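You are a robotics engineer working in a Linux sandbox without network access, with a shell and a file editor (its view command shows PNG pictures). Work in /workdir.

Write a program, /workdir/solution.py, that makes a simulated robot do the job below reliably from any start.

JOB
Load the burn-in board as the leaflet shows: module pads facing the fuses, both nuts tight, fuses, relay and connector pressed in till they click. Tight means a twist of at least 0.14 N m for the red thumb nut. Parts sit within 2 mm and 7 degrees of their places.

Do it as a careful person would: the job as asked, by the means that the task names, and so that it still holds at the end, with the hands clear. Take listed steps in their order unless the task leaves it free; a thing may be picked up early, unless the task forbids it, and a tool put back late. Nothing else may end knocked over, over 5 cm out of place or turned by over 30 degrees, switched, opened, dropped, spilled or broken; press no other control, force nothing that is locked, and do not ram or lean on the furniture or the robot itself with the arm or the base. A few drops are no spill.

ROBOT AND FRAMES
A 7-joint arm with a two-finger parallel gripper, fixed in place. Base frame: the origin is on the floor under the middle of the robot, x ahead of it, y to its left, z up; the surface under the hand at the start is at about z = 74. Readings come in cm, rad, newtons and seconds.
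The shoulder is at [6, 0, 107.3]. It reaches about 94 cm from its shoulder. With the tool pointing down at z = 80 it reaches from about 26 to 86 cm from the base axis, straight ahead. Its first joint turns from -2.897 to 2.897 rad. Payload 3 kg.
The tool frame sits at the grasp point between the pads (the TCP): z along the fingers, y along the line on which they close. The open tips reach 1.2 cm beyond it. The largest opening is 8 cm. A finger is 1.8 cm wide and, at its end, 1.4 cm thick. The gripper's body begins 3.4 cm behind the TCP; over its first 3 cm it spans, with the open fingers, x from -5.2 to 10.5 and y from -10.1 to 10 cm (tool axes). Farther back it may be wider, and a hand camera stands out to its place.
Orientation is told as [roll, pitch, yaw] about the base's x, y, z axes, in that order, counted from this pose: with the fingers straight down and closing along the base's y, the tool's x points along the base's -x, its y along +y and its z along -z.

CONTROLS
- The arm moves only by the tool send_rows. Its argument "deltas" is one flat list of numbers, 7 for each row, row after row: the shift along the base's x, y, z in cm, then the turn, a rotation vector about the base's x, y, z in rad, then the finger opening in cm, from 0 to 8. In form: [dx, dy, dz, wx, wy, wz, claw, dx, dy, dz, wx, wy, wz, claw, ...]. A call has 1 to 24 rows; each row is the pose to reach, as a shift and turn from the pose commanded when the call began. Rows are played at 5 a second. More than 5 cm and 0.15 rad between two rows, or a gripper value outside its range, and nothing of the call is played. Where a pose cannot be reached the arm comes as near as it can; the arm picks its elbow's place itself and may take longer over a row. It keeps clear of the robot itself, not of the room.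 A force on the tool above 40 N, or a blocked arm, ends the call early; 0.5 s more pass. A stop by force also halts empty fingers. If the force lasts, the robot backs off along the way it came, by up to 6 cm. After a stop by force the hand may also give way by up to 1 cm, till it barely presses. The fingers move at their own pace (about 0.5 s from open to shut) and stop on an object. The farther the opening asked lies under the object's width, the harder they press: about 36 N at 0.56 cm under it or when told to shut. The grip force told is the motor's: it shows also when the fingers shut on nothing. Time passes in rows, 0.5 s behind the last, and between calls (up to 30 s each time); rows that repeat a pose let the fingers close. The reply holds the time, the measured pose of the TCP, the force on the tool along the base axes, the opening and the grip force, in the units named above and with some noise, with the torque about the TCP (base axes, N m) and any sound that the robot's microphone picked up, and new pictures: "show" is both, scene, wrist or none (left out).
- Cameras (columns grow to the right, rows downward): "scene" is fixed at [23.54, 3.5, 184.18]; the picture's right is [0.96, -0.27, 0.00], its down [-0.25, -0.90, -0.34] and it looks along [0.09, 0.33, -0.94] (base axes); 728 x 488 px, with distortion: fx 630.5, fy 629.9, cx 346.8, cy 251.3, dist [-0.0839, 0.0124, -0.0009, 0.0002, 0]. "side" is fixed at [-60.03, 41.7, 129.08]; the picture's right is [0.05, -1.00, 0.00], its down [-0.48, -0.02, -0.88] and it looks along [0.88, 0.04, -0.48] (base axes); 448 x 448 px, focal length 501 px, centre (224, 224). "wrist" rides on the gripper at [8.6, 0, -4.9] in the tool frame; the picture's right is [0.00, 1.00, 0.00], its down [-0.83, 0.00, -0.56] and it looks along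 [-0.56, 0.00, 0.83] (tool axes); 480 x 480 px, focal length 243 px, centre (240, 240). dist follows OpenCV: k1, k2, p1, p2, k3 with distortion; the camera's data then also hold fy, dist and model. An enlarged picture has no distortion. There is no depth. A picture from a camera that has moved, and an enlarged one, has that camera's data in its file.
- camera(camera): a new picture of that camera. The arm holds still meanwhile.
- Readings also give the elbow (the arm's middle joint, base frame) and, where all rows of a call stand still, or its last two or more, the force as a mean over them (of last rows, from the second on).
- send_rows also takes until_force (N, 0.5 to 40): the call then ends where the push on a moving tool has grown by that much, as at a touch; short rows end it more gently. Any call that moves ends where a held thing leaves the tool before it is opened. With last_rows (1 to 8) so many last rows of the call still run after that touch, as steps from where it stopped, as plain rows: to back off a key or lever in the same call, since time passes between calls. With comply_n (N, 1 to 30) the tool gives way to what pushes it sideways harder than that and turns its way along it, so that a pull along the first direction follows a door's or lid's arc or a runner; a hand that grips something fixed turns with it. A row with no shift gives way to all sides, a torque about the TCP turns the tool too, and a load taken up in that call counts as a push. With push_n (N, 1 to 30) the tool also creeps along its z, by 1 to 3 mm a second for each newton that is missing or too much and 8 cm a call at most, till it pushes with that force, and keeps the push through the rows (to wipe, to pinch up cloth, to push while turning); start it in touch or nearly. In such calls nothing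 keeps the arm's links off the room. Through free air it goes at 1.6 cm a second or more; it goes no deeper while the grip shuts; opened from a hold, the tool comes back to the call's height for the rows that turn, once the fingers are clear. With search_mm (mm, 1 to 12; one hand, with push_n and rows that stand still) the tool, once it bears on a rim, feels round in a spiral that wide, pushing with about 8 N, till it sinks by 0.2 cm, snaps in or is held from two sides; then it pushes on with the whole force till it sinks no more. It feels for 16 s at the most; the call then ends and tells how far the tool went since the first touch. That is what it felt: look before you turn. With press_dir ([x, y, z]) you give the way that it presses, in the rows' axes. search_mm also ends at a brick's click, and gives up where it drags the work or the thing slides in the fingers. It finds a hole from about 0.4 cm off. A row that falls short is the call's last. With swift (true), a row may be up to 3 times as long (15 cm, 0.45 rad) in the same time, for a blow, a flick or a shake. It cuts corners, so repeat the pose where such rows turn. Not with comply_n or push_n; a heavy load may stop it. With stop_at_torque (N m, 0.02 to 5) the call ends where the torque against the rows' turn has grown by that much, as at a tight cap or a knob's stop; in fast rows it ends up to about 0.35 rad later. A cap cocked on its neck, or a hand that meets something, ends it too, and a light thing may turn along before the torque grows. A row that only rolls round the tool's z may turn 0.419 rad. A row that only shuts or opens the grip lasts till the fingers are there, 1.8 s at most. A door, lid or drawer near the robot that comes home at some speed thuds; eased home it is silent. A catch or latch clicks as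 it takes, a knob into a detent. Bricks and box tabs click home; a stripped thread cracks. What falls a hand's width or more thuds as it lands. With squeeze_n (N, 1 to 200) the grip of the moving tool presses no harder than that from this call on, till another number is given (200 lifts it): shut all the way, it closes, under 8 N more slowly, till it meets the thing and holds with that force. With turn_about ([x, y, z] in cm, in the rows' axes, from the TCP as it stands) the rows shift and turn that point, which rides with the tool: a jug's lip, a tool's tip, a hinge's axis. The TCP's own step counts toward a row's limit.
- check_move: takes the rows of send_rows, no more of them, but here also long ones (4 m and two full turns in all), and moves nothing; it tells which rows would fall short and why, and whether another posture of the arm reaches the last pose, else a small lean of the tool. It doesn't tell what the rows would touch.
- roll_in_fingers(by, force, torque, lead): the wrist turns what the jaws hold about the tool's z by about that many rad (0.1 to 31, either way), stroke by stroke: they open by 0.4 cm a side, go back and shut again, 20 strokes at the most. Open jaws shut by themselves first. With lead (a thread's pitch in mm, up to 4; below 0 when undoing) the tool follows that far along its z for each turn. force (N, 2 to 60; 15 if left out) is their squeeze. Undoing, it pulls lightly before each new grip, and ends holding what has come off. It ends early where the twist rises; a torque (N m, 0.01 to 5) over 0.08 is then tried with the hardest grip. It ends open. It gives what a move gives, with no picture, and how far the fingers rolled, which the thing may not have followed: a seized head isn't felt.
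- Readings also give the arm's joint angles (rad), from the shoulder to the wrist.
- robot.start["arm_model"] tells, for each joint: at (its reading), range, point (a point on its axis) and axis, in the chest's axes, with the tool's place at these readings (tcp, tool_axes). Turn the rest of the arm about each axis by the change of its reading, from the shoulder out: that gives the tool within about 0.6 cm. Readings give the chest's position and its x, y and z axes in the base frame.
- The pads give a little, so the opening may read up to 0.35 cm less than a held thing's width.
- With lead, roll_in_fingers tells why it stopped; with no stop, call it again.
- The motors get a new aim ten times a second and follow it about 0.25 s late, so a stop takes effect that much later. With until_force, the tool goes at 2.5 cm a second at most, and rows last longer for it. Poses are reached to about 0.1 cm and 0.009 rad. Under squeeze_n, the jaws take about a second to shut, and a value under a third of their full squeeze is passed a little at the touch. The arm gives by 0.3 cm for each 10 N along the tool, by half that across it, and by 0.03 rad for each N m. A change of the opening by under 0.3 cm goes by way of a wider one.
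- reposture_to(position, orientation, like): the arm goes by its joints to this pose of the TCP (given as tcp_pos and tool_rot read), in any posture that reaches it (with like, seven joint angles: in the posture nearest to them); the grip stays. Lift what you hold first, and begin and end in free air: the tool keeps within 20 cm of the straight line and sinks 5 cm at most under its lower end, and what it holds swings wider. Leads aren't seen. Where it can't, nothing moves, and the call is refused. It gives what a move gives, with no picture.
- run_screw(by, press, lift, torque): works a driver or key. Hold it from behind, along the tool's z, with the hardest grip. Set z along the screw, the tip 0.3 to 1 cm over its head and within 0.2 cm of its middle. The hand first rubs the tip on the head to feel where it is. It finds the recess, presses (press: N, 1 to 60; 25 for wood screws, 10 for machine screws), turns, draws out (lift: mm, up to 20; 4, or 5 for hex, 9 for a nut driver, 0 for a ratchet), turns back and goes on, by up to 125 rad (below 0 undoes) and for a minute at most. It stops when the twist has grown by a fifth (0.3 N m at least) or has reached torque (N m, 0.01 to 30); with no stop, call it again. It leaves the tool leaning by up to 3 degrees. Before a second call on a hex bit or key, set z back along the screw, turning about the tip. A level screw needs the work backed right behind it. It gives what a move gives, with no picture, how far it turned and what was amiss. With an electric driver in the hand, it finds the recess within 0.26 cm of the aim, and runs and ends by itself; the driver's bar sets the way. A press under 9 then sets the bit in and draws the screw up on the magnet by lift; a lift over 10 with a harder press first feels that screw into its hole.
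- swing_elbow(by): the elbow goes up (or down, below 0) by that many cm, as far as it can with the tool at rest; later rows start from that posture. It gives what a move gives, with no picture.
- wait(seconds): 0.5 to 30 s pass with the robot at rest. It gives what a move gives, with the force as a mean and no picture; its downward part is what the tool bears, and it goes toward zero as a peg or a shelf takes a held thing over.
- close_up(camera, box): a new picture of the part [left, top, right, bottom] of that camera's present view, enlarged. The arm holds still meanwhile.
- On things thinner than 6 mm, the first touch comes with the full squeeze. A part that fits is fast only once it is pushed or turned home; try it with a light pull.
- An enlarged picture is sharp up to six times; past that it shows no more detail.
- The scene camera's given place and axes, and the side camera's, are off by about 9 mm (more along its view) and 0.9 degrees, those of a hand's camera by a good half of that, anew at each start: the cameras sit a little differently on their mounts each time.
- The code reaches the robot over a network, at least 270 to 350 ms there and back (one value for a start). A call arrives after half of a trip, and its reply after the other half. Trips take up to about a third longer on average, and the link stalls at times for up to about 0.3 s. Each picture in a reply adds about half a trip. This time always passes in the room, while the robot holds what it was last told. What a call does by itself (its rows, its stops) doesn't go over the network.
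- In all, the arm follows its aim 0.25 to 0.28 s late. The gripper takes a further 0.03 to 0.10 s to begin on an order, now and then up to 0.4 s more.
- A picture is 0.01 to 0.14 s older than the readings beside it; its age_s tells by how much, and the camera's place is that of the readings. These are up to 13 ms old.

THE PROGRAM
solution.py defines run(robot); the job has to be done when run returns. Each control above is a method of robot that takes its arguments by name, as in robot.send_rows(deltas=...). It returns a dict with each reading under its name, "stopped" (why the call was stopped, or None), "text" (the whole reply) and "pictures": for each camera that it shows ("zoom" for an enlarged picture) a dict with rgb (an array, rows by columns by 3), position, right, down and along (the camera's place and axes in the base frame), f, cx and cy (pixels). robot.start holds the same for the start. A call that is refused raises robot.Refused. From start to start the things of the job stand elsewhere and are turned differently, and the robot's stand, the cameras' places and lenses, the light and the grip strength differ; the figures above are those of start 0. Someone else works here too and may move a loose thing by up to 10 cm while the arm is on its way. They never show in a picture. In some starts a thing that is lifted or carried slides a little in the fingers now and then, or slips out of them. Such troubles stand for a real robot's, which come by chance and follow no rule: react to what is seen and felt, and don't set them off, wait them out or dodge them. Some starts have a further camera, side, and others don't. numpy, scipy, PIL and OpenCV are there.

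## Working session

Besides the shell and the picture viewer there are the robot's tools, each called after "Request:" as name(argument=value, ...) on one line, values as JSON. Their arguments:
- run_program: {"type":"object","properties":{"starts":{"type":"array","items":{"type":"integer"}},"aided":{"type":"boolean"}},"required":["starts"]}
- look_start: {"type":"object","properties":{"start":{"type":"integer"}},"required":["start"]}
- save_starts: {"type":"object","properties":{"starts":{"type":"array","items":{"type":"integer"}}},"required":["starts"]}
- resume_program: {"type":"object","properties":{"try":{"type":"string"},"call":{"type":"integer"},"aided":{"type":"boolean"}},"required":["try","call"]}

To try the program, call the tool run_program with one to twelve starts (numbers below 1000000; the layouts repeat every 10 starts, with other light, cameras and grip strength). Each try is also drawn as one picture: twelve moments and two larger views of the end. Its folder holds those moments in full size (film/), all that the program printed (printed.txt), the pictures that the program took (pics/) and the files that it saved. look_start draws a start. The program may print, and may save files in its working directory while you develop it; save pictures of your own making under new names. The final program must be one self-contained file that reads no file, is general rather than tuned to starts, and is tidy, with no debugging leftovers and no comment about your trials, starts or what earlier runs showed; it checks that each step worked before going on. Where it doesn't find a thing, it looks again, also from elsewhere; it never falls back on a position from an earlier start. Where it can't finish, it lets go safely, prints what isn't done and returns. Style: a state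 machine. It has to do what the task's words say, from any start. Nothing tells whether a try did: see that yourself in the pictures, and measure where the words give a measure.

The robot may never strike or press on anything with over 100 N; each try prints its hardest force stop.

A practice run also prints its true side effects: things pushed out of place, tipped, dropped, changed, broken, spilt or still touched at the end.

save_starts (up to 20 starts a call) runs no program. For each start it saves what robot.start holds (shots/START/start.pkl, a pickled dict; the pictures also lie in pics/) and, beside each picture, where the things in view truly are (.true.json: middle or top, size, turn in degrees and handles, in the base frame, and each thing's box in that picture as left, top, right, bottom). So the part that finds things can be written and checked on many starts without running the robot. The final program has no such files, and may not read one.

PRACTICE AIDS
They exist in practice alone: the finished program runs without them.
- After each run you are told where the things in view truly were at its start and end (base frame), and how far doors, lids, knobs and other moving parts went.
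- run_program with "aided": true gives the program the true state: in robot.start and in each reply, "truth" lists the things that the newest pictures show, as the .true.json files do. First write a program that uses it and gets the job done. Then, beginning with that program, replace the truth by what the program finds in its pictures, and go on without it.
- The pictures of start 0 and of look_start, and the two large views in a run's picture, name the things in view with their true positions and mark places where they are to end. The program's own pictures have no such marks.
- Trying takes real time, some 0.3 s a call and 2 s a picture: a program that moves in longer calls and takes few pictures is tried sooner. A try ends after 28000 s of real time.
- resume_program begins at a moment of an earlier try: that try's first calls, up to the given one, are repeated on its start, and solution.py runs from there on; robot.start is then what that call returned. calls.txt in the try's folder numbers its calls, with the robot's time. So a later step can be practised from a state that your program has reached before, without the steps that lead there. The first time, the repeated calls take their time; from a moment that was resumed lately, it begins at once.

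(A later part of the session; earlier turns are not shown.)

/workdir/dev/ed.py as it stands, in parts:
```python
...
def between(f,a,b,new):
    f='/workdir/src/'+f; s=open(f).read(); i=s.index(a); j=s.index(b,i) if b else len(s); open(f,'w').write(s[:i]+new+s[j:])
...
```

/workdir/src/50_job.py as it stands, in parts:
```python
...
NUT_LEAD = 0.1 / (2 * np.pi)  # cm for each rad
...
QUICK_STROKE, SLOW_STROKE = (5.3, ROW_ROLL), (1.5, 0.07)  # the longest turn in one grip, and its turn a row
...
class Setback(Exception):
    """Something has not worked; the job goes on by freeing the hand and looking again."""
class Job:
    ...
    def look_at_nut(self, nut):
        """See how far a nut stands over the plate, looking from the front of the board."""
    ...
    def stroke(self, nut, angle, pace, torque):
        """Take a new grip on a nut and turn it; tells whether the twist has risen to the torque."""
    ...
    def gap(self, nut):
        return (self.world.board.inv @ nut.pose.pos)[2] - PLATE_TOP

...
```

```bash
cd /workdir; cat src/35_world.py; cat dev/hook.py dev/t14.py dev/l.sh
```

```text
# --------------------------------------------------------------------------------------- world

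TABLE_COLOUR = np.array([128, 143, 150])


def white_balance(view, board):
    """The gains that give the table before and behind the board its usual colour."""
    spots = np.array([(x, y, -BOARD_HEIGHT) for x in range(-12, 13) for y in (-16, -14, -12, 11, 13)])
    return TABLE_COLOUR / np.maximum(np.median(view.sample(view.project(board @ spots)[None])[0], axis=0), 30)


class Terrain:
    """How high the things stand over each spot of the table."""

    CELL = 0.1
    CORNER, SIZE = np.array([-75, -35]), np.array([1500, 800])

    def __init__(self, table, things, heights=None):
        self.table = table
        self.heights = np.zeros(self.SIZE, np.float32) if heights is None else heights.copy()
        self.widened = {}
        for shape, pose in things:
            self._add(shape, table.inv @ pose)

    def _cells(self, points):
        return np.clip(np.round((points[..., :2] - self.CORNER) / self.CELL).astype(int), 0, self.SIZE - 1)

    def _add(self, shape, pose):
        for index, corners in enumerate(shape.corners):
            cells = self._cells(pose @ corners)
            (x0, y0), (x1, y1) = cells.min(0), cells.max(0) + 1
            spots = np.moveaxis(np.mgrid[x0:x1, y0:y1], 0, -1) * self.CELL + self.CORNER
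            origins = pose.inv @ np.concatenate([spots, np.full((*spots.shape[:2], 1), 100)], -1)
            patch = self.heights[x0:x1, y0:y1]
            np.maximum(patch, 100 - shape.entry(index, origins, -pose.rot[2]), out=patch)

    def heights_within(self, margin):
        if margin not in self.widened:
            size = 2 * round(margin / self.CELL) + 1
            around = cv2.getStructuringElement(cv2.MORPH_ELLIPSE if margin < 1 else cv2.MORPH_RECT, (size, size))
            self.widened[margin] = cv2.dilate(self.heights, around)
        return self.widened[margin]

    def intrusion(self, points, margin):
        """How far the points would have to rise to lie over all that is within margin of them."""
        local = self.table.inv @ points
        return float((self.heights_within(margin)[tuple(self._cells(local).T)] - local[:, 2]).max())

    def floor(self, point):
        """The point on the surface that a small part would rest on there."""
        x, y = self._cells(self.table.inv @ point)
        patch = self.heights[max(x - 8, 0):x + 9, max(y - 8, 0):y + 9]
        return np.r_[point[:2], self.table.pos[2] + np.median(patch)]


class Part:
    """One of the parts: where it is, whether it is set in, and how often it has given trouble."""

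    def __init__(self, kind, pose):
        self.kind, self.pose = kind, pose
        self.installed, self.troubles = False, 0

    @property
    def middle(self):
        return self.pose @ self.kind.shape.middle


class World:
    """All that is known to be on the table."""

    def __init__(self, board):
        self.board = self.laid_board = board
        self.table = board.raised(-BOARD_HEIGHT)
        self.fixtures = {shape: board @ usual for shape, _, usual in FIXTURES}
        self.clutter, self.parts, self.refuted = [], [], []
        self.ground = self.lay_ground()

    def lay_ground(self):
        self.laid_board = self.board
        installed = [(part.kind.shape, part.pose) for part in self.parts if part.installed]
        return Terrain(self.table, [(BOARD, self.board), *self.fixtures.items(), *installed])

    def install(self, part):
        part.installed = True
        self.ground = self.lay_ground()

    def things(self, but=None):
        parts = [(part.kind.shape, part.pose) for part in self.parts if part is not but]
        return [(BOARD, self.board), *self.fixtures.items(), *parts]

    def terrain(self, but=None):
        parts = [(part.kind.shape, part.pose) for part in self.loose() if part is not but]
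        return Terrain(self.table, parts + self.clutter, self.ground.heights)

    def loose(self, kind=None):
        return [part for part in self.parts if not part.installed and kind in (None, part.kind)]

    def on_board(self, part):
        return BOARD.distance((self.board.inv @ part.middle * (1, 1, 0))[None])[0] < 0.3

    def missing(self, kind):
        return kind.count - sum(part.kind is kind for part in self.parts)

    def move_board(self, board):
        """Take a new pose for the board, and for all that is set into it."""
        for part in self.parts:
            if part.installed:
                part.pose = board @ self.board.inv @ part.pose
        self.board = board
        if np.abs(self.laid_board.step_to(board) * (1, 1, 1, 10, 10, 10)).max() > 0.08:
            self.ground = self.lay_ground()

    def track_board(self, view, start=None):
        """Follow the board, which slides a little as it is worked on; tells whether it was seen."""
        start = start or self.board
        covers = [part for part in self.parts if part.installed and part.kind is PLATE]
        others = [(part.kind.shape, start @ self.board.inv @ part.pose if part.installed else part.pose)
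                  for part in self.parts if part not in covers]
        shape = COVERED_BOARD if covers else BOARD
        board, share = fit([view], shape, start, SLIDING, (0.5, 0.3, 0.15, 0.1, 0.07), others, (1, 1, 0.01))
        self.share = share
        if share > 0.5:
            self.move_board(board)
        return share > 0.5

    def find_board(self, view):
        """Place the board anew from a picture of all of it; tells whether it was seen."""
        guesses = [self.board.nudged(np.r_[0, 0, 0, 0, 0, yaw]) for yaw in np.arange(-30, 31, 3) * DEG]
        return self.track_board(view) or self.track_board(view, search(view, BOARD, guesses, 12)[0][1])

    def drop_absent(self, view):
        """Forget the modules that a view of the open board does not show in their sockets."""
        if not any(part.installed and part.kind is PLATE for part in self.parts):
            for part in [part for part in self.parts if part.installed and part.kind is MODULE]:
                if fit([view], MODULE.shape, part.pose, SLIDING, (0.15, 0.1), self.things(but=part), 0.03)[1] < 0.22:
                    self.parts.remove(part)

    def find_fixtures(self, views):
        """Place the trays and the leaflet; tells whether all were seen."""
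        shares = []
        for shape, mark, usual in FIXTURES:
            guesses = [(self.board @ usual).nudged(np.r_[0, 0, 0, 0, 0, yaw]) for yaw in np.arange(-24, 25, 2) * DEG]
            starts = [self.fixtures[shape], *(search(view, mark, guesses, 14)[0][1] for view in views if view.wide)]
            fits = [fit(views, shape, start, SLIDING, (2, 1, 0.5, 0.25, 0.12)) for start in starts]
            self.fixtures[shape], share = max(fits, key=lambda result: result[1])
            shares.append(share)
        self.ground = self.lay_ground()
        return min(shares) > 0.3

    def unexplained(self, view, colours):
        """For each colour the patches of it in a view that none of the known things accounts for."""
        middle = view.at_height(view.size / 2, self.table.pos[2] + 1)
        scale = view.scale(middle)
        plan = Plan(view, middle, min(0.7 * view.size[0] / scale, 60), min(scale, 10), self.things())
        return {colour: blobs(plan, colour) for colour in colours}

    def best_poses(self, kind, rests, view, point, slack, count, known):
        """The few best (score, pose) of a part resting near a point, each in another rest or yaw."""
        floor = self.ground.floor(point)
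        step = min(15 * DEG, 0.7 / kind.shape.radius)
        guesses = [kind.resting(turn(EZ * yaw) @ rest, floor) for rest in rests for yaw in kind.yaws(rest, step)]
        best = []
        for score, pose in search(view, kind.shape, guesses, slack, known):
            if all(kind.difference(pose, other)[1] > 0.5 for _, other in best):
                best.append((score, pose))
                if len(best) == count:
                    break
        return best

    def put_down(self, kind, pose):
        """The pose moved up or down onto the surface under it."""
        return kind.resting(pose.rot, self.ground.floor(pose @ kind.shape.middle))

    def sightings(self, view, kinds, rests, freedom):
        """(merit, part) for each way to explain a patch of colour in a view as a missing part."""
        kinds = [kind for kind in kinds if self.missing(kind) and view.wide == (kind is PLATE)]
        patches = self.unexplained(view, {cue for kind in kinds for cue in kind.cues}) if kinds else {}
        known = self.things()
        for kind in kinds:
            radius, tried = kind.shape.radius, []
            for patch in (patch for cue in kind.cues for patch in patches[cue]):
                if not (radius ** 2 / 14 < patch.area < 8 * radius ** 2 and view.shows(view.project(patch.middle), 15)
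                        and all(np.linalg.norm(patch.middle - other) > 0.6 * radius for other in tried)):
                    continue
                tried.append(patch.middle)
                poses = self.best_poses(kind, kind.rests[:rests], view, patch.middle, 0.8 + 0.5 * radius, 3, known)
                for score, pose in poses:
                    if score > max(0.5 * kind.contrast, 0.8 * poses[0][0]):
                        pose, share = fit([view], kind.shape, self.put_down(kind, pose), freedom,
                                          (0.5, 0.25, 0.12), known)
                        part = Part(kind, pose)
                        doubt = sum(old.kind is kind and self.overlap(part, old) for old in self.refuted)
                        yield score * share / kind.contrast * 0.75 ** doubt, part

    def find_parts(self, views):
        """Add the missing parts that the views show: first those that plainly rest as usual."""
        for kinds, rests, freedom, least in (([PLATE], 1, FREE, 0.3), (KINDS, 1, SLIDING, 0.62),
                                             (KINDS, None, SLIDING, 0.5), (KINDS, None, ROCKING, 0.35)):
            found = [sighting for view in views for sighting in self.sightings(view, kinds, rests, freedom)]
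            for merit, part in sorted(found, key=lambda sighting: -sighting[0]):
                if merit > least and self.missing(part.kind) and not any(self.overlap(part, old) for old in self.parts):
                    if part.kind is PLATE:
                        part.pose = fit(views, PLATE.shape, part.pose, FREE, (1, 0.5, 0.25, 0.12), self.things())[0]
                    self.parts.append(part)

    def locate(self, part, views):
        """Place a part exactly from close views in two directions; tells whether it is there."""
        kind, others = part.kind, self.things(but=part)
        rests = kind.rests[:1 if kind is PLATE else None]
        starts = [self.put_down(kind, pose) for _, pose in self.best_poses(kind, rests, views[0], part.middle, 2.5, 4, others)]
        fits = [fit(views, kind.shape, start, FREE, (0.6, 0.4, 0.25, 0.15, 0.1), others) for start in (part.pose, *starts)]
        pose, share = max(fits, key=lambda result: result[1])
        part.share = share
        if share < 0.45 or not -1.0 < self.terrain(but=part).intrusion(pose @ kind.points, 0.3) < 1.5:
            return False
        pose = kind.squared(pose, self.board.rot[:, 0])
        ups = [(same.rot.T @ rest[2]) for rest in kind.rests for same in kind.symmetries]
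        up = pose.rot @ max(ups, key=lambda up: up @ pose.rot[2])
        resting = self.put_down(kind, pose.swung(align(up, EZ), pose @ kind.shape.middle))
        shift, angle = kind.difference(pose, resting)
        part.snap = f"{shift:.2f} {angle:.3f}"
        if shift < 0.12 and angle * kind.shape.radius < 0.12:
            pose = fit(views, kind.shape, resting, SLIDING, (0.12, 0.07), others)[0]
        part.pose = kind.squared(pose, self.board.rot[:, 0])
        return True

    def locate_in_hand(self, part, view, guesses, spread):
        """Place a held part exactly, from the first guess that fits or else the best; tells whether it was seen.

        `spread` is how far off a guess may be along the tool's axes and about them.
        """
        shape, others, axes = part.kind.shape, self.things(but=part), view.tool.rot.T
        fits = []
        for guess in guesses:
            shifts = np.c_[axes, np.zeros((3, 3))]
            turns = np.c_[np.cross(axes, guess.pos - guess @ shape.middle), axes]
            pose, share = fit([view], shape, guess, np.r_[shifts, turns], (0.25, 0.15, 0.1, 0.06), others, spread)
            off = np.r_[axes @ (pose @ shape.middle - guess @ shape.middle), axes @ guess.step_to(pose)[3:]]
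            strain = np.sum((off / spread) ** 2)
            fits.append((share - 0.02 * strain, share, pose))
            if share > 0.5 and strain < 4:
                break
        merit, share, pose = max(fits, key=lambda result: result[0])
        part.share, part.snap = share, f"{len(fits)} {merit:.2f} {(axes @ (pose @ shape.middle - part.middle)).round(2)} {(axes @ part.pose.step_to(pose)[3:]).round(3)}"
        if merit > 0.3:
            part.pose = pose
        return merit > 0.3

    @staticmethod
    def overlap(a, b):
        if np.linalg.norm(a.middle - b.middle) > a.kind.shape.radius + b.kind.shape.radius:
            return False
        a, b = sorted((a, b), key=lambda part: part.kind.shape.radius)
        return np.mean(b.kind.shape.distance(b.pose.inv @ a.pose @ a.kind.points) < 0.15) > 0.2

    def find_clutter(self, views):
        """Keep the fingers off whatever else is brightly coloured, such as leads."""
        self.clutter = []
        for view in (view for view in views if not view.wide):
            for patches in self.unexplained(view, PAINTS).values():
                for patch in (patch for patch in patches if patch.area > 1.5):
                    shape = Shape(box("", 0, 0, *(patch.size + 0.6), -1, 0.3))
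                    self.clutter.append((shape, flat_pose(*patch.middle, patch.yaw)))


import pickle,time,io,base64,traceback,builtins,zlib
_G={id(o):(n,) for n,o in list(globals().items()) if isinstance(o,(Shape,Kind))}
for _i,_k in enumerate(KINDS):
    _G[id(_k)]=('K',_i); _G[id(_k.shape)]=('KS',_i)
    for _j,_h in enumerate(_k.holds): _G[id(_h)]=('H',_i,_j)
for _i,_s in enumerate(STEPS): _G[id(_s)]=('S',_i)
def _back(t):
    return KINDS[t[1]] if t[0]=='K' else KINDS[t[1]].shape if t[0]=='KS' else KINDS[t[1]].holds[t[2]] if t[0]=='H' else STEPS[t[1]] if t[0]=='S' else globals()[t[0]]
class _P(pickle.Pickler):
    def persistent_id(s,o):
        if isinstance(o,type) and globals().get(o.__name__) is o: return (o.__name__,)
        if isinstance(o,(Terrain,Planner)) or o is _S.get('robot',0): return ('_NONE',)
        return _G.get(id(o))
    def reducer_override(s,o):
        if isinstance(o,tuple) and hasattr(o,'_fields'): return type(o),tuple(o)
        if type(o).__name__ in('Pose','Part','World','Arm','Job','Kinematics','Shape','Move','Hold') and not isinstance(o,type):
            d=dict(o.__dict__)
            if isinstance(o,Arm): d['reading']={k:v for k,v in d['reading'].items() if k not in('pictures','arm_model')}
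            return object.__new__,(type(o),),d
        return NotImplemented
class _U(pickle.Unpickler):
    def persistent_load(s,t): return _back(t)
_NONE=None; _S={'n':0,'pics':0,'bad':0}; _LOG=[]; _ST=[]
def _dumps(o):
    b=io.BytesIO(); _P(b,4).dump(o); return b.getvalue()
def _loads(b): return _U(io.BytesIO(b)).load()
def log(*a): _LOG.append(' '.join(str(x) for x in a))
def print(*a): log('   >',*a); builtins.print(*[str(x)[-300:] for x in a])
class _Robot:
    def __init__(s,r): s._r=r; s.start=r.start; s.Refused=r.Refused
    def __getattr__(s,name):
        def f(**k):
            job=_S.get('job'); opts={a:(np.round(b,2).tolist() if not isinstance(b,str) else b) for a,b in k.items() if a not in('deltas','box','camera')}
            try: r=getattr(s._r,name)(**k)
            except s._r.Refused as e:
                log('   REFUSED',name,opts,e); raise
            _S['n']+=1
            if name in('camera','close_up'):
                _S['pics']+=1; _ST.append(('pic',_S['n'],_S['pics'],_S.get('state'),_dumps(job))); log(f"   {_S['n']} pic {_S['pics']}")
            elif 'tcp_pos' in r and job:
                B=job.world.board if job.world else Pose(); d=np.reshape(k.get('deltas',[0]*7),(-1,7))
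                extra={a:b for a,b in r.items() if a not in('stopped','clock','tcp_pos','tool_rot','ft_force','ft_torque','width','finger_force','joint angles','elbow','chest position','chest axes','text','pictures','mean force','truth') and not a.startswith(('joints allow','stopped in','stops so far'))}
                log(f"   {_S['n']} t{r['clock']:.0f}",name if name!='send_rows' else f"r{len(d)} {(d[-1,:3]@B.rot).round(2).tolist()}"+(f' yaw {d[-1,5]:.1f}' if abs(d[-1,5])>.2 else ''),opts or '','->',('err '+str(((r['tcp_pos']+job.arm.bias-job.seated.pos)@B.rot).round(2).tolist()) if _S['state'] in('insert','tighten','press') and job.held is not None else (B.inv@(r['tcp_pos']+job.arm.bias)).round(2).tolist()),'F',(np.array(r.get('mean force',r['ft_force']))@B.rot).round(1).tolist(),'w',r['width'],*(('Tz',r['ft_torque'][2],'q7',r['joint angles'][6]) if _S['state'] in('run_down','tighten','reach_nut') else ()),(r['stopped'] or '').replace('the force on the tool changed by as much as was asked','TOUCH')[:150].split('; the commanded')[0],extra or '')
            return r
        return f
def _wrap(name):
    f=getattr(Job,name)
    def g(self):
        _S['state']=name; _ST.append(('state',_S['n'],_S['pics'],name,_dumps(self))); t=time.process_time()
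        log(f"== {name} @{_S['n']} {self.slot.name if self.slot else ''} w{time.time()-_S['t0']:.0f}")
        if STOP(self,name): return None
        try: return f(self)
        except Exception as e:
            if not isinstance(e,Setback): log(traceback.format_exc())
            log('   SETBACK',e); _S['bad']+=1; k=self.slot.name if self.slot else ''; _S[k]=_S.get(k,0)+1; raise
        finally:
            B=self.world.board if self.world else Pose(); p=self.part
            if name in('inspect','verify','carry','lay_down','swing_upright') and p: log('   part',(B.inv@p.middle).round(2).tolist(),'tilt',round(tilt(p.pose.rot)/DEG,1),'share',round(getattr(p,'share',0),2),getattr(p,'snap',''),*(('board',round(getattr(self.world,'share',0),2),((B.pos-self.world.table.pos)@B.rot)[:2].round(2)) if name!='inspect' else ()))
            if name=='inspect' and self.move:
                m=self.move; log('   move',self.onward.__name__,'cost',round(m.cost,2),'lean',[round(angle_between((q@m.grasp).rot[:,2],-EZ)/DEG) for q in (p.pose,m.target)],'area',round(m.hold.cover(m.grasp)*m.hold.area,2),'tool',(B.inv@p.pose@m.grasp).pos.round(2).tolist(),(B.inv@m.target@m.grasp).pos.round(2).tolist())
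            if name=='survey': log('   missing',[k.name for k in KINDS if self.world.missing(k)],'mount',Pose().step_to(self.arm.mount).round(4),'board',B.pos.round(2),round(heading(B.rot[:,0])/DEG,2),'bias',self.arm.bias.round(3))
            if time.process_time()-t>4: log('   cpu',round(time.process_time()-t,1))
    g.__name__=name; setattr(Job,name,g)
def GIVEUP(job,name,each=2,early=4,total=9):
    k=job.slot.name if job.slot else ''
    if name=='choose' and (getattr(job.slot,'clicks',0) or k in('hood 6','module 6')) and _S.get(k,0)>=each: job.done.setdefault(k,None); k=='module 6' and job.done.setdefault('hood 6',None)
    return _S.get(k,0)>=early or _S['bad']>=total
def STOP(job,name): return False
RESUME=None
def PREP(job): pass
_STATES='find_board calibrate survey look_nearby choose inspect pick work_loose lay_down swing_upright carry follow_board insert start_nut reach_nut run_down tighten leave_nut press press_on_top verify recover put_back review finish nudge clear_way'.split()
def run(robot):
    for n in _STATES:
        if hasattr(Job,n): _wrap(n)
    rob=_S['robot']=_Robot(robot); t0=_S['t0']=time.time()
    if RESUME:
        _S['n'],name,b=RESUME; job=_loads(zlib.decompress(base64.b64decode(b))); job.arm.robot=rob
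        if job.world and 'table' not in job.world.__dict__: job.world.table=job.world.board.raised(-BOARD_HEIGHT)
        if job.world: job.world.ground=job.world.lay_ground(); job.replan(job.part if job.held is not None else None)
        state=getattr(job,name)
    else: job=Job(rob); state=job.find_board
    _S['job']=job
    try:
        state=PREP(job) or state; job.run(state)
    except Exception: log(traceback.format_exc()); print(traceback.format_exc()[-1200:])
    print('real',round(time.time()-t0),'sim',job.arm.reading['clock'],'calls',_S['n'],'pics',_S['pics'],'done',len(job.done))
    open('log.txt','w').write('\n'.join(_LOG)+'\n'); pickle.dump(_ST,open('states.pkl','wb'))
from common import *
import time
class A: pass
for s in eval(sys.argv[1]):
    W,V=world(s); K=Kinematics(pickle.load(open(f'/workdir/shots/{s}/start.pkl','rb'))); out=[]; T=time.time()
    J=object.__new__(Job); J.world=W; J.done={}; J.arm=A(); J.arm.kinematics=K; J.arm.aim=Pose(rot=tool_rotation(heading(W.board.rot[:,1])))
    for slot in [s for s in STEPS if isinstance(s,Slot)]:
        c=W.loose(slot.kind); J.slot=slot
        if not c: J.done[slot.name]=Part(slot.kind,W.board@slot.pose); continue
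        p=c[0]; k=p.kind; txt=''; t=time.time()
        for i in range(4):
            m=J.plan(p,True); direct=J.onward!=J.lay_down
            if m is None: txt+=f" NONE at {(W.board.inv@p.middle).round(1)} tilt {tilt(p.pose.rot)/DEG:.0f} d {K.distance(p.middle):.0f}"; break
            a,b=[angle_between((q@m.grasp).rot[:,2],-EZ)/DEG for q in (p.pose,m.target)]
            if not direct or m.cost>1.5: txt+=f" [{a:.0f}/{b:.0f} c{m.cost:.1f} a{m.hold.cover(m.grasp)*m.hold.area:.2f}"+(']' if direct else f" ->{tilt(m.target.rot)/DEG:.0f} {(W.board.inv@m.target.pos)[:2].round()}]")
            if direct: break
            p.pose=m.target; r=min(k.rests,key=lambda r:min(angle_between(s_.rot.T@r[2],p.pose.rot[2]) for s_ in k.symmetries)); up=max((s_.rot.T@r[2] for s_ in k.symmetries),key=lambda u:u@p.pose.rot[2]); p.pose=k.swayed(p.pose,align(p.pose.rot@up,EZ))
        if txt: out.append(slot.name+txt+f" t{time.time()-t:.0f}")
        p.pose=W.board@slot.pose; W.install(p); J.done[slot.name]=p
    print('L',s,round(time.time()-T),' | '.join(out))
#!/bin/bash
# l.sh RUN FROM TO [width]
sed -n "/$2/,/$3/p" /workdir/runs/$1*/log.txt | grep -E "^(==|   [0-9]|   part|   move|   SET|   REF|   > [a-z]+ [-0-9])" | grep -v -E " pic [0-9]+$|^== choose" | sed 's/{.until_force.: \([0-9.]*\)}/u\1/; s/, /,/g; s/\[0.0,0.0,0.0\]//; s/\[0.0,0.0,/[z/; s/stopped in row [0-9]*: //; s/ -> / /; s/  */ /g; s/{.stop_at_torque.: 0.12}/SAT/; s/^ [0-9]* t/ t/' | cut -c1-${4:-130}
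```

```bash
cd /workdir; cat src/30_vision.py
```

```text
# -------------------------------------------------------------------------------------- vision

# Hue, its half width (both in degrees) and the least saturation of each paint.
PAINTS = {"red": (2, 15, 0.4), "orange": (27, 12, 0.4), "yellow": (50, 13, 0.42), "green": (132, 32, 0.26),
          "blue": (219, 18, 0.38), "purple": (278, 28, 0.26)}
ALIKE = {"dark green": ("green", "black"), "black": ("dark green",), "white": ("metal", "cream"), "metal": ("white",)}


class Colours:
    """Tells how well pixels match a named colour, from 0 to 1."""

    def __init__(self, rgb):
        red, green, blue = np.moveaxis(np.asarray(rgb, np.float32), -1, 0)
        self.value = np.maximum(np.maximum(red, green), blue)
        self.warmth = red - (green + blue) / 2
        self.chroma, self.hue = cv2.cartToPolar(self.warmth, (green - blue) * np.float32(0.866), angleInDegrees=True)
        self.saturation = self.chroma / (self.value + 10)

    def like(self, colour):
        if colour in PAINTS:
            hue, width, least = PAINTS[colour]
            off = np.abs(np.abs(self.hue - (hue + 180) % 360) - 180)
            return ramp(off, width + 3, width - 3) * ramp(self.saturation, least - 0.07, least + 0.07)
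        if colour == "black":
            return ramp(self.value, 125, 70) * ramp(self.chroma, 30, 18)
        if colour == "dark green":
            return np.maximum(self.like("green"), ramp(self.value, 85, 55) * ramp(self.chroma, 30, 18))
        if colour in ("white", "metal"):
            return ramp(self.value, 70, 200) * ramp(self.saturation, 0.3, 0.2) * ramp(self.warmth, -14, -2)
        if colour == "cream":
            return ramp(self.value, 70, 130) * ramp(self.warmth, -5, 12)
        return np.zeros(self.value.shape, np.float32)


class View:
    """A picture and the camera that took it; `mount` corrects the place that was told."""

    def __init__(self, picture, mount=None, gain=1.0):
        axes = np.array([picture["right"], picture["down"], picture["along"]]).T
        self.told = Pose(picture["position"], Rotation.from_matrix(axes).as_matrix())
        self.pose = self.told @ (mount or Pose())
        self.focal = np.array([picture["f"], picture.get("fy", picture["f"])])
        self.centre = np.array([picture["cx"], picture["cy"]]) - 0.5
        self.bend = np.array(picture.get("dist", (0, 0)))[:2]
        self.rgb = (picture["rgb"] * gain).astype(np.float32)
        self.size = np.array(self.rgb.shape[1::-1])
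        self.wide = self.focal[0] < 0.6 * self.size[0]
        self.tool, self.blockers = None, []

    def project(self, points, pose=None):
        local = (pose or self.pose).inv @ points
        flat = local[..., :2] / np.maximum(local[..., 2:], 1e-3)
        if self.bend.any():
            square = np.minimum((flat ** 2).sum(-1, keepdims=True), 1.0)
            flat = flat * (1 + self.bend[0] * square + self.bend[1] * square ** 2)
        return flat * self.focal + self.centre

    def rays(self, pixels):
        flat = (np.atleast_2d(pixels) - self.centre) / self.focal
        return unit(np.c_[flat, np.ones(len(flat))] @ self.pose.rot.T)

    def at_height(self, pixel, z):
        ray = self.rays(pixel)[0]
        return self.pose.pos + ray * (z - self.pose.pos[2]) / min(ray[2], -1e-3)

    def scale(self, point):
        """Pixels per cm at a point."""
        return self.focal[0] / max((self.pose.inv @ point)[2], 1.0)

    def shows(self, pixels, margin=0):
        return ((pixels >= margin) & (pixels <= self.size - 1 - margin)).all(-1)

    def sample(self, pixels):
        return cv2.remap(self.rgb, pixels.astype(np.float32), None, cv2.INTER_LINEAR,
                         borderMode=cv2.BORDER_REPLICATE)

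    def cast(self, things, pixels):
        """The distance and colour of what each pixel should show of the (shape, pose) things."""
        rays = self.rays(pixels)
        nearest, colours = np.full(len(rays), np.inf), np.full(len(rays), "", object)
        for shape, pose in things:
            distance, colour = shape.cast(pose.inv @ self.pose.pos, rays @ pose.rot)
            first = distance < nearest
            nearest[first], colours[first] = distance[first], colour[first]
        return nearest, colours


Outline = namedtuple("Outline", "edges fractions points normals offsets weights expected")


def find_outline(view, shape, pose, reach, others=()):
    """Pair points on the shape's visible outline with the colour edges within reach (cm) of them."""
    scale = view.scale(pose @ shape.middle)
    spacing = max(4 / scale, shape.radius / 40)
    edges, fractions = shape.contour(pose.inv @ view.pose.pos, spacing)
    points = shape.on_edges(edges, fractions)
    pixels = view.project(pose @ points)
    seen = view.shows(pixels, 6)
    edges, fractions, points, pixels = edges[seen], fractions[seen], points[seen], pixels[seen]
    tangents = unit(view.project(pose @ shape.on_edges(edges, fractions + 0.01)) - pixels)
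    normals = np.c_[-tangents[:, 1], tangents[:, 0]]

    distance = np.linalg.norm(pose @ points - view.pose.pos, axis=1)
    blockers = [*others, *view.blockers]
    things = [(shape, pose), *blockers]
    near_a, side_a = view.cast(things, pixels - 1.5 * normals)
    near_b, side_b = view.cast(things, pixels + 1.5 * normals)
    seen = (side_a != side_b) & (np.maximum(near_a, near_b) > distance - 0.15)
    for side in (-4, 0, 4):
        seen &= view.cast(blockers, pixels + side * normals)[0] > distance - 0.05
    edges, fractions, points, pixels, normals, side_a, side_b = (
        values[seen] for values in (edges, fractions, points, pixels, normals, side_a, side_b))
    if not seen.any():
        return Outline(edges, fractions, points, normals, np.zeros(0), np.zeros(0), 0)

    span, depth = int(np.ceil(max(reach * scale, 2))), 3
    steps = np.arange(-span - depth, span + depth + 1)
    profile = view.sample(pixels[:, None] + steps[:, None] * normals[:, None])
    colours = Colours(profile)
    match = np.zeros(profile.shape[:2], np.float32)
    for colour in {*side_a, *side_b}:
        sign = (side_a == colour).astype(np.float32) - (side_b == colour)
        match += sign[:, None] * colours.like(colour)
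    drop = cv2.filter2D(match, -1, np.float32([[1] * depth + [0] + [-1] * depth]) / depth)
    slope = np.linalg.norm(np.gradient(profile, axis=1), axis=2)
    shiny = (side_a == "metal") | (side_b == "metal")
    drop[shiny] = np.maximum(drop[shiny], np.minimum(slope[shiny] / 40, 0.5))
    merit = np.minimum(drop, 1) * np.minimum(slope / 25, 1) ** 0.5 * (1 - 0.3 * (steps / (span + depth)) ** 2)
    best = merit[:, depth:-depth].argmax(1) + depth
    rows = np.arange(len(best))
    window = best[:, None] + np.arange(-2, 3)
    mass = slope[rows[:, None], window] ** 2 + 1e-6
    shift = (mass * steps[window]).sum(1) / mass.sum(1)
    offsets = (pixels * normals).sum(1) + shift
    weights = ramp(merit[rows, best], 0.08, 0.4)
    return Outline(edges, fractions, points, normals, offsets, weights, len(points))


def misfit(view, outline, pose, camera=None):
    """The signed distances, in cm at the thing, between a posed outline and its edges."""
    pixels = view.project(pose @ outline.points, camera)
    return ((pixels * outline.normals).sum(1) - outline.offsets) / view.scale(pose.pos)


def solve(residuals, weights, softness, home, springs):
    """A few robust Gauss-Newton steps on unknowns that start at zero and are drawn to `home` by springs."""
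    x = np.zeros(len(home))
    for _ in range(3):
        now = residuals(x)
        slopes = np.array([residuals(x + step) - now for step in np.eye(len(x)) * 1e-4]).T / 1e-4
        weighted = slopes.T * (weights / (1 + (now / softness) ** 2))
        x = x - np.linalg.solve(weighted @ slopes + np.diag(springs + 1e-2), weighted @ now + springs * (x - home))
    return x


FREE = np.eye(6)
LEVEL = FREE[[0, 1, 2, 5]]
SLIDING = FREE[[0, 1, 5]]
ROCKING = FREE[[0, 1, 3, 4, 5]]
OUTLINE_ERROR = 0.008  # how well a whole outline is placed, in the mean


def fit(views, shape, pose, freedom=FREE, reaches=(0.3, 0.2, 0.12, 0.07, 0.05), others=(), spread=np.inf):
    """Refine a pose along the given freedoms; also gives the share of the outline that agrees.

    `spread` tells how far off the pose is likely to be along each; it settles what the views leave open.
    """
    share, home = 0.0, np.zeros(len(freedom))
    springs = (OUTLINE_ERROR / (home + spread)) ** 2
    for reach in reaches:
        outlines = [find_outline(view, shape, pose, reach, others) for view in views]
        weights = np.concatenate([outline.weights for outline in outlines])
        if weights.sum() < 8:
            return pose, 0.0

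        def residuals(x, start=pose, outlines=outlines):
            moved = start.nudged(x @ freedom)
            return np.concatenate([misfit(view, line, moved) for view, line in zip(views, outlines)])

        x = solve(residuals, weights, reach / 3, home, springs * weights.sum())
        slack = max(0.035, 1.2 / min(view.scale(pose.pos) for view in views))
        share = float(np.mean((np.abs(residuals(x)) < slack) & (weights > 0.2)))
        pose, home = pose.nudged(x @ freedom), home - x
    return pose, share


class Plan:
    """A picture redrawn as seen from above on a level plane, `half` cm to each side of a point.

    The colours that the `known` things account for are left out of its maps; without `labels`,
    those of the trays' labels are kept, since a part may stand on one.
    """

    def __init__(self, view, middle, half, density, known=(), labels=True):
        self.eye, self.middle, self.density = view.pose.pos, np.asarray(middle, float), density
        self.radius = int(half * density)
        steps = np.arange(-self.radius, self.radius + 1) / density
        self.points = self.middle + np.stack([*np.meshgrid(steps, steps), np.zeros((len(steps),) * 2)], -1)
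        pixels = view.project(self.points)
        self.seen = view.shows(pixels)
        self.colours = Colours(view.sample(pixels))
        self.taken = [(None if shape is LEAFLET else piece.colour, hull) for shape, pose in known
                      if np.linalg.norm((pose @ shape.middle - self.middle)[:2]) < 1.5 * half + shape.radius + 4
                      for piece, hull in zip(shape.pieces, self.hulls(shape, pose, self.radius))
                      if labels or piece is not LABEL]
        self.taken += [(None, hull) for thing in view.blockers for hull in self.hulls(*thing, self.radius)]

    def map(self, colour):
        taken = np.zeros(self.seen.shape, np.uint8)
        for own, hull in self.taken:
            if own in (None, colour, *ALIKE.get(colour, ())):
                cv2.fillConvexPoly(taken, hull, 1, shift=3)
        taken = cv2.dilate(taken, np.ones((2 * round(0.12 * self.density) + 1,) * 2, np.uint8))
        return self.colours.like(colour) * (self.seen & (taken == 0))

    def hulls(self, shape, pose, radius):
        """The outlines of a thing's pieces, in eighths of a cell, where the middle is at `radius`."""
        rays = pose @ shape.points - self.eye
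        flat = self.eye + rays * (self.middle[2] - self.eye[2]) / np.minimum(rays[:, 2:], -1e-2)
        cells = np.round(((flat - self.middle)[:, :2] * self.density + radius) * 8).astype(np.int32)
        return [cv2.convexHull(corners) for corners in np.split(cells, shape.splits)]

    def paint(self, shape, pose, radius):
        """The colour numbers (from 1) that a thing shows within `radius` cells of the middle."""
        labels = np.zeros((2 * radius + 1,) * 2, np.uint8)
        from_below = (pose.inv @ self.eye)[2] < shape.middle[2]
        hulls = list(zip(shape.pieces, self.hulls(shape, pose, radius)))
        for piece, hull in sorted(hulls, key=lambda item: item[0].low, reverse=bool(from_below)):
            cv2.fillConvexPoly(labels, hull, shape.colours.index(piece.colour) + 1 if piece.colour else 0, shift=3)
        return labels


def search(view, shape, guesses, slack, known=()):
    """Slide each guessed pose by up to `slack` cm till its colours match; (score, pose), best first."""
    middle = guesses[0] @ shape.middle
    density = float(np.clip(24 / shape.radius, 3, 14))
    slant = np.linalg.norm(middle - view.pose.pos) / (view.pose.pos[2] - middle[2])
    radius = int((shape.radius * np.clip(slant, 1, 2) * 1.1 + 0.4) * density)
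    plan = Plan(view, middle, radius / density + slack, density, known, labels=False)
    size, shifts = cv2.getOptimalDFTSize(2 * plan.radius + 1), 2 * (plan.radius - radius) + 1

    def spectrum(image):
        return cv2.dft(cv2.copyMakeBorder(image.astype(np.float32), 0, size - len(image), 0, size - len(image), 0))

    maps = [spectrum(plan.map(colour)) for colour in shape.colours]
    margin = np.ones((2 * max(2, round(0.22 * density)) + 1,) * 2, np.uint8)
    found = []
    for guess in guesses:
        labels = plan.paint(shape, guess, radius)
        total, weights = np.zeros((size, size), np.float32), 1e-6
        for number, seen in enumerate(maps, 1):
            inside = (labels == number).astype(np.uint8)
            count = cv2.countNonZero(inside)
            if count >= 8:
                around = cv2.dilate(inside, margin) - inside
                template = (inside / count - around / max(cv2.countNonZero(around), 1)) * count ** 0.5
                total += cv2.mulSpectrums(seen, spectrum(template), 0, conjB=True)
                weights += count ** 0.5
        scores = cv2.idft(total, flags=cv2.DFT_REAL_OUTPUT | cv2.DFT_SCALE)[:shifts, :shifts] / weights
        _, score, _, cell = cv2.minMaxLoc(scores)
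        found.append((score, guess.shifted(np.r_[(np.array(cell) + radius - plan.radius) / density, 0])))
    return sorted(found, key=lambda item: -item[0])


Patch = namedtuple("Patch", "middle area size yaw")


def blobs(plan, colour):
    """The patches of a colour, largest first."""
    mask = (cv2.GaussianBlur(plan.map(colour), None, 0.15 * plan.density) > 0.4).astype(np.uint8)
    thin = 2 * round(0.2 * plan.density) + 1
    mask = cv2.morphologyEx(mask, cv2.MORPH_OPEN, cv2.getStructuringElement(cv2.MORPH_ELLIPSE, (thin, thin)))
    patches = []
    for contour in cv2.findContours(mask, cv2.RETR_EXTERNAL, cv2.CHAIN_APPROX_SIMPLE)[0]:
        middle, size, angle = cv2.minAreaRect(contour)
        patches.append(Patch(plan.middle + np.r_[(np.array(middle) - plan.radius) / plan.density, 0],
                             cv2.contourArea(contour) / plan.density ** 2, np.array(size) / plan.density, angle * DEG))
    return sorted(patches, key=lambda patch: -patch.area)


def spot_board(view):
    """The best (score, pose) for the board in a wide picture."""
    below = np.r_[np.clip(view.at_height(view.centre, TABLE_GUESS)[:2], -60, 60), TABLE_GUESS + BOARD_HEIGHT]
    best = (0.0, None)
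    for patch in [patch for patch in blobs(Plan(view, below, 90, 3), "green") if 60 < patch.area < 700][:2]:
        guesses = [flat_pose(*patch.middle, yaw) for yaw in np.arange(0, 360, 5) * DEG]
        best = max(best, search(view, BOARD, guesses, 6)[0], key=lambda item: item[0])
    return best


def calibrate(views, board):
    """The hand camera's mounting error and the board's pose, from several views of the board."""
    outlines, used = [], []
    for view in views:
        guesses = [board.nudged(np.r_[0, 0, 0, 0, 0, yaw]) for yaw in np.arange(-4, 5, 2) * DEG]
        pose, _ = fit([view], BOARD, search(view, BOARD, guesses, 2.5)[0][1], LEVEL, (0.6, 0.4, 0.25))
        pose, share = fit([view], BOARD, pose, FREE, (0.25, 0.15, 0.1))
        if share > 0.5:
            outlines.append(find_outline(view, BOARD, pose, 0.1))
            used.append(view)
    if len(used) < len(views) - 1:
        return None

    def residuals(x):
        pose = board.nudged(x[6:] @ LEVEL)
        misfits = [misfit(view, line, pose, view.told @ Pose().nudged(x[:6])) * line.weights
                   for view, line in zip(used, outlines)]
        return np.concatenate([*misfits, [0.5 * (pose.pos[2] - BOARD_HEIGHT - TABLE_GUESS)]])

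    result = least_squares(residuals, np.zeros(10), loss="soft_l1", f_scale=0.03)
    if np.median(np.abs(result.fun)) > 0.04:
        return None
    return Pose().nudged(result.x[:6]), board.nudged(result.x[6:] @ LEVEL)
```

```bash
cd /workdir/dev; (timeout 500 python3 t14.py "[0,1,3,4]" > /tmp/t14a.txt 2>&1 &) ; timeout 500 python3 t14.py "[2,5,6,7,8,9]"; cat /tmp/t14a.txt
```

```text
L 2 11 purple fuse [3/3 c2.9 a0.29 ->90 [ 48. -13.]] t2 | orange fuse [0/0 c2.3 a0.57 ->90 [ 49. -13.]] t1 | red fuse [6/6 c0.6 a0.44 ->90 [ 49. -13.]] t1
L 5 84 module 1 NONE at [-26.5  16.7  -0.1] tilt 0 d 87 t39 | module 2 [9/9 c4.0 a1.52 ->0 [  2. -14.]] t6 | module 4 [42/30 c4.5 a0.22 ->99 [ -8. -17.]] [44/31 c5.6 a0.76 ->20 [ -8. -16.]] t6 | module 5 [15/1 c1.1 a0.85 ->95 [ -8. -17.]] [44/31 c5.6 a0.76 ->20 [ -8. -16.]] t4 | hood 5 NONE at [19.6  3.6 -0.1] tilt 86 d 62 t20 | red fuse [3/3 c3.8 a0.40 ->90 [ -6. -14.]] t4
L 6 14 red fuse [0/0 c2.8 a0.27 ->90 [-10. -14.]] t3
L 7 10 purple fuse [0/0 c2.8 a0.03 ->90 [48. -6.]] t2 | red fuse [0/0 c0.3 a0.52 ->90 [48. -6.]] t1
L 8 10 module 2 [0/0 c2.4 a0.19] t2 | red fuse [0/0 c1.9 a0.39 ->90 [-41. -17.]] t1
L 9 16 purple fuse [21/21 c2.3 a0.22 ->90 [48.  1.]] t3 | orange fuse [15/15 c1.4 a0.33 ->90 [48.  1.]] t2
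L 0 11 module 3 [12/12 c2.9 a0.16] t1 | purple fuse [0/0 c2.4 a0.57 ->90 [ 48. -13.]] t1 | orange fuse [3/3 c2.5 a0.04 ->90 [ 48. -13.]] t1 | red fuse [0/0 c0.5 a0.52 ->90 [ 49. -14.]] t1
L 1 32 orange fuse [15/15 c1.4 a0.33 ->90 [ 49. -12.]] t2 | red fuse [18/18 c1.3 a0.32 ->90 [ 49. -12.]] t3 | connector [18/18 c0.8 a0.76 ->90 [ 47. -13.]] [51/36 c5.0 a0.74 ->3 [ 48. -12.]] t8
L 3 18 module 2 [6/6 c1.6 a0.53] t3 | hood 6 [39/31 c5.1 a0.53 ->160 [ 48. -12.]] t1 | orange fuse [3/3 c4.2 a0.03 ->90 [ 48. -11.]] t6 | red fuse [33/30 c5.4 a0.18 ->90 [ 49. -12.]] t3
L 4 37 hood 6 [6/6 c1.4 a0.74 ->90 [47. -6.]] [36/34 c5.0 a0.53 ->20 [48. -6.]] t8 | purple fuse [0/0 c1.6 a0.52 ->90 [48. -5.]] t1 | orange fuse [0/0 c3.0 a0.17 ->90 [48. -5.]] t2 | connector [24/24 c4.0 a2.26 ->0 [47. -6.]] t4
```

```bash
cd /workdir/dev; cat ed.py; python3 - <<'E'
from ed import *
between(J,'''        nut, (longest, pace) = self.done[self.slot.nut], QUICK_STROKE
''','''        raise Setback("the nut does not run down")''','''        nut, (longest, pace), bears = self.done[self.slot.nut], QUICK_STROKE, False
        for _ in range(4):
            if self.gap(nut) < (0.2 if bears else 0.06):
                return self.tighten if self.slot.torque else self.leave_nut
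            angle = self.gap(nut) / NUT_LEAD
            strokes = int(np.ceil(angle / longest))
            bears = any(self.stroke(nut, angle / strokes, pace, 0.12) for _ in range(strokes))
            self.look_at_nut(nut)
''')
E
sed -n '/def run_down/,/def tighten/p' ../src/50_job.py; cat build.py; cd ..; python3 dev/build.py "stop=GIVEUP(job,name,each=2,early=4,total=9)"
```

```text
def sub(f,a,b,n=1):
    f='/workdir/src/'+f; s=open(f).read(); assert s.count(a)>=1,(f,a); open(f,'w').write(s.replace(a,b,n))
def between(f,a,b,new):
    f='/workdir/src/'+f; s=open(f).read(); i=s.index(a); j=s.index(b,i) if b else len(s); open(f,'w').write(s[:i]+new+s[j:])
G,M,V,W,A,P,J='10_geometry.py 20_models.py 30_vision.py 35_world.py 40_arm.py 45_plan.py 50_job.py'.split()
    def run_down(self):
        """Spin the nut down its stud, by as many turns as it stands over the plate."""
        nut, (longest, pace), bears = self.done[self.slot.nut], QUICK_STROKE, False
        for _ in range(4):
            if self.gap(nut) < (0.2 if bears else 0.06):
                return self.tighten if self.slot.torque else self.leave_nut
            angle = self.gap(nut) / NUT_LEAD
            strokes = int(np.ceil(angle / longest))
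            bears = any(self.stroke(nut, angle / strokes, pace, 0.12) for _ in range(strokes))
            self.look_at_nut(nut)
        raise Setback("the nut does not run down")

    def tighten(self):
"""build.py [dev] [stop=EXPR] [resume=RUN:CALL] [extra.py ...]"""
import sys,glob,pickle,zlib,base64
s=''.join(open(f).read().strip('\n')+'\n\n\n' for f in sorted(glob.glob('/workdir/src/*.py'))).rstrip()+'\n'
if sys.argv[1:]: s+='\n\n'+open('/workdir/dev/hook.py').read()
for f in sys.argv[1:]:
    if f.startswith('stop='): s+=f'\ndef STOP(job,name): return {f[5:]}\n'
    elif f.startswith('resume='):
        r,c=f[7:].split(':')[:2]; d=glob.glob(f'/workdir/runs/{r}*')[0]; L=[e for e in pickle.load(open(d+'/states.pkl','rb')) if e[0]=='state' and e[1]==int(c)]
        e=([e for e in L if e[3]==f[7:].split(':')[-1]] or L)[0]; print(d,e[3])
        s+=f'\nRESUME=({e[1]},{e[3]!r},{base64.b64encode(zlib.compress(e[4]))!r})\n'
    elif f!='dev': s+='\n\n'+open(f).read()
compile(s,'solution.py','exec'); open('/workdir/solution.py','w').write(s)
```

Request:
run_program(starts=[20])

```text
start 20: the program ran to its end; ended at 352 s after 182 calls; force stops 0; side effects: bi module2 is still touched; picture: runs/021_start20/film.png
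truly, at the start (base frame, cm): camera module middle [-0.7, 50.8, 75.3], turned -158.0 degrees; lens hood middle [20.2, 34.3, 74.9], turned -172.0 degrees; camera module middle [25.2, 73.0, 75.3], turned 90.0 degrees; lens hood middle [26.8, 29.6, 74.9], turned 61.0 degrees; camera module middle [23.3, 62.5, 75.8], turned -45.0 degrees; lens hood middle [4.3, 57.1, 75.4], turned 162.0 degrees; camera module middle [15.9, 77.6, 75.3], turned 144.0 degrees; lens hood middle [11.6, 37.1, 74.9], turned 1.0 degrees; camera module middle [4.3, 47.3, 75.3], turned 174.0 degrees; lens hood middle [-5.2, 57.4, 74.9], turned -19.0 degrees; camera module middle [13.0, 55.0, 75.8], turned -174.0 degrees; lens hood middle [29.1, 24.3, 74.9], turned -103.0 degrees; hold-down plate middle [56.6, 27.2, 76.5], turned -45.0 degrees; red thumb nut middle [40.2, 51.3, 74.7], turned 122.0 degrees; red thumb nut middle [44.5, 13.0, 75.2], turned -146.0 degrees; purple blade fuse middle [57.7, 12.9, 74.8], turned -38.0 degrees
truly, at the end (base frame, cm): camera module middle [31.0, 51.6, 77.0], turned -45.0 degrees; lens hood middle [20.2, 34.3, 74.9], turned -172.0 degrees; camera module middle [39.7, 42.8, 77.0], turned -45.0 degrees; lens hood middle [26.8, 29.6, 74.9], turned 61.0 degrees; camera module middle [27.4, 48.0, 79.7], turned -45.0 degrees; lens hood middle [4.3, 57.1, 75.4], turned 162.0 degrees; camera module middle [27.3, 48.0, 77.0], turned -45.0 degrees; lens hood middle [11.6, 37.1, 74.9], turned 1.0 degrees; camera module middle [4.3, 47.3, 75.3], turned 174.0 degrees; lens hood middle [-5.2, 57.4, 74.9], turned -19.0 degrees; camera module middle [35.3, 47.2, 77.0], turned -45.0 degrees; lens hood middle [29.1, 24.3, 74.9], turned -103.0 degrees; hold-down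 plate middle [56.6, 27.2, 76.5], turned -45.0 degrees; red thumb nut middle [40.2, 51.3, 74.7], turned 122.0 degrees; red thumb nut middle [44.5, 13.0, 75.2], turned -146.0 degrees; purple blade fuse middle [57.7, 12.9, 74.8], turned -38.0 degrees
module 4: stopped in row 3: the held thing left the tool; the commanded pose is now the measured one
module 4: stopped in row 2: the force on the tool changed by as much as was asked; the commanded pose now lies on the row's line, as far along as the tool got
module 4: stopped in row 2: the force on the tool changed by as much as was asked; the commanded pose now lies on the row's line, as far along as the tool got
module 4: stopped in row 2: the force on the tool changed by as much as was asked; the commanded pose now lies on the row's line, as far along as the tool got
real 468 sim 352.2 calls 182 pics 51 done 3
```

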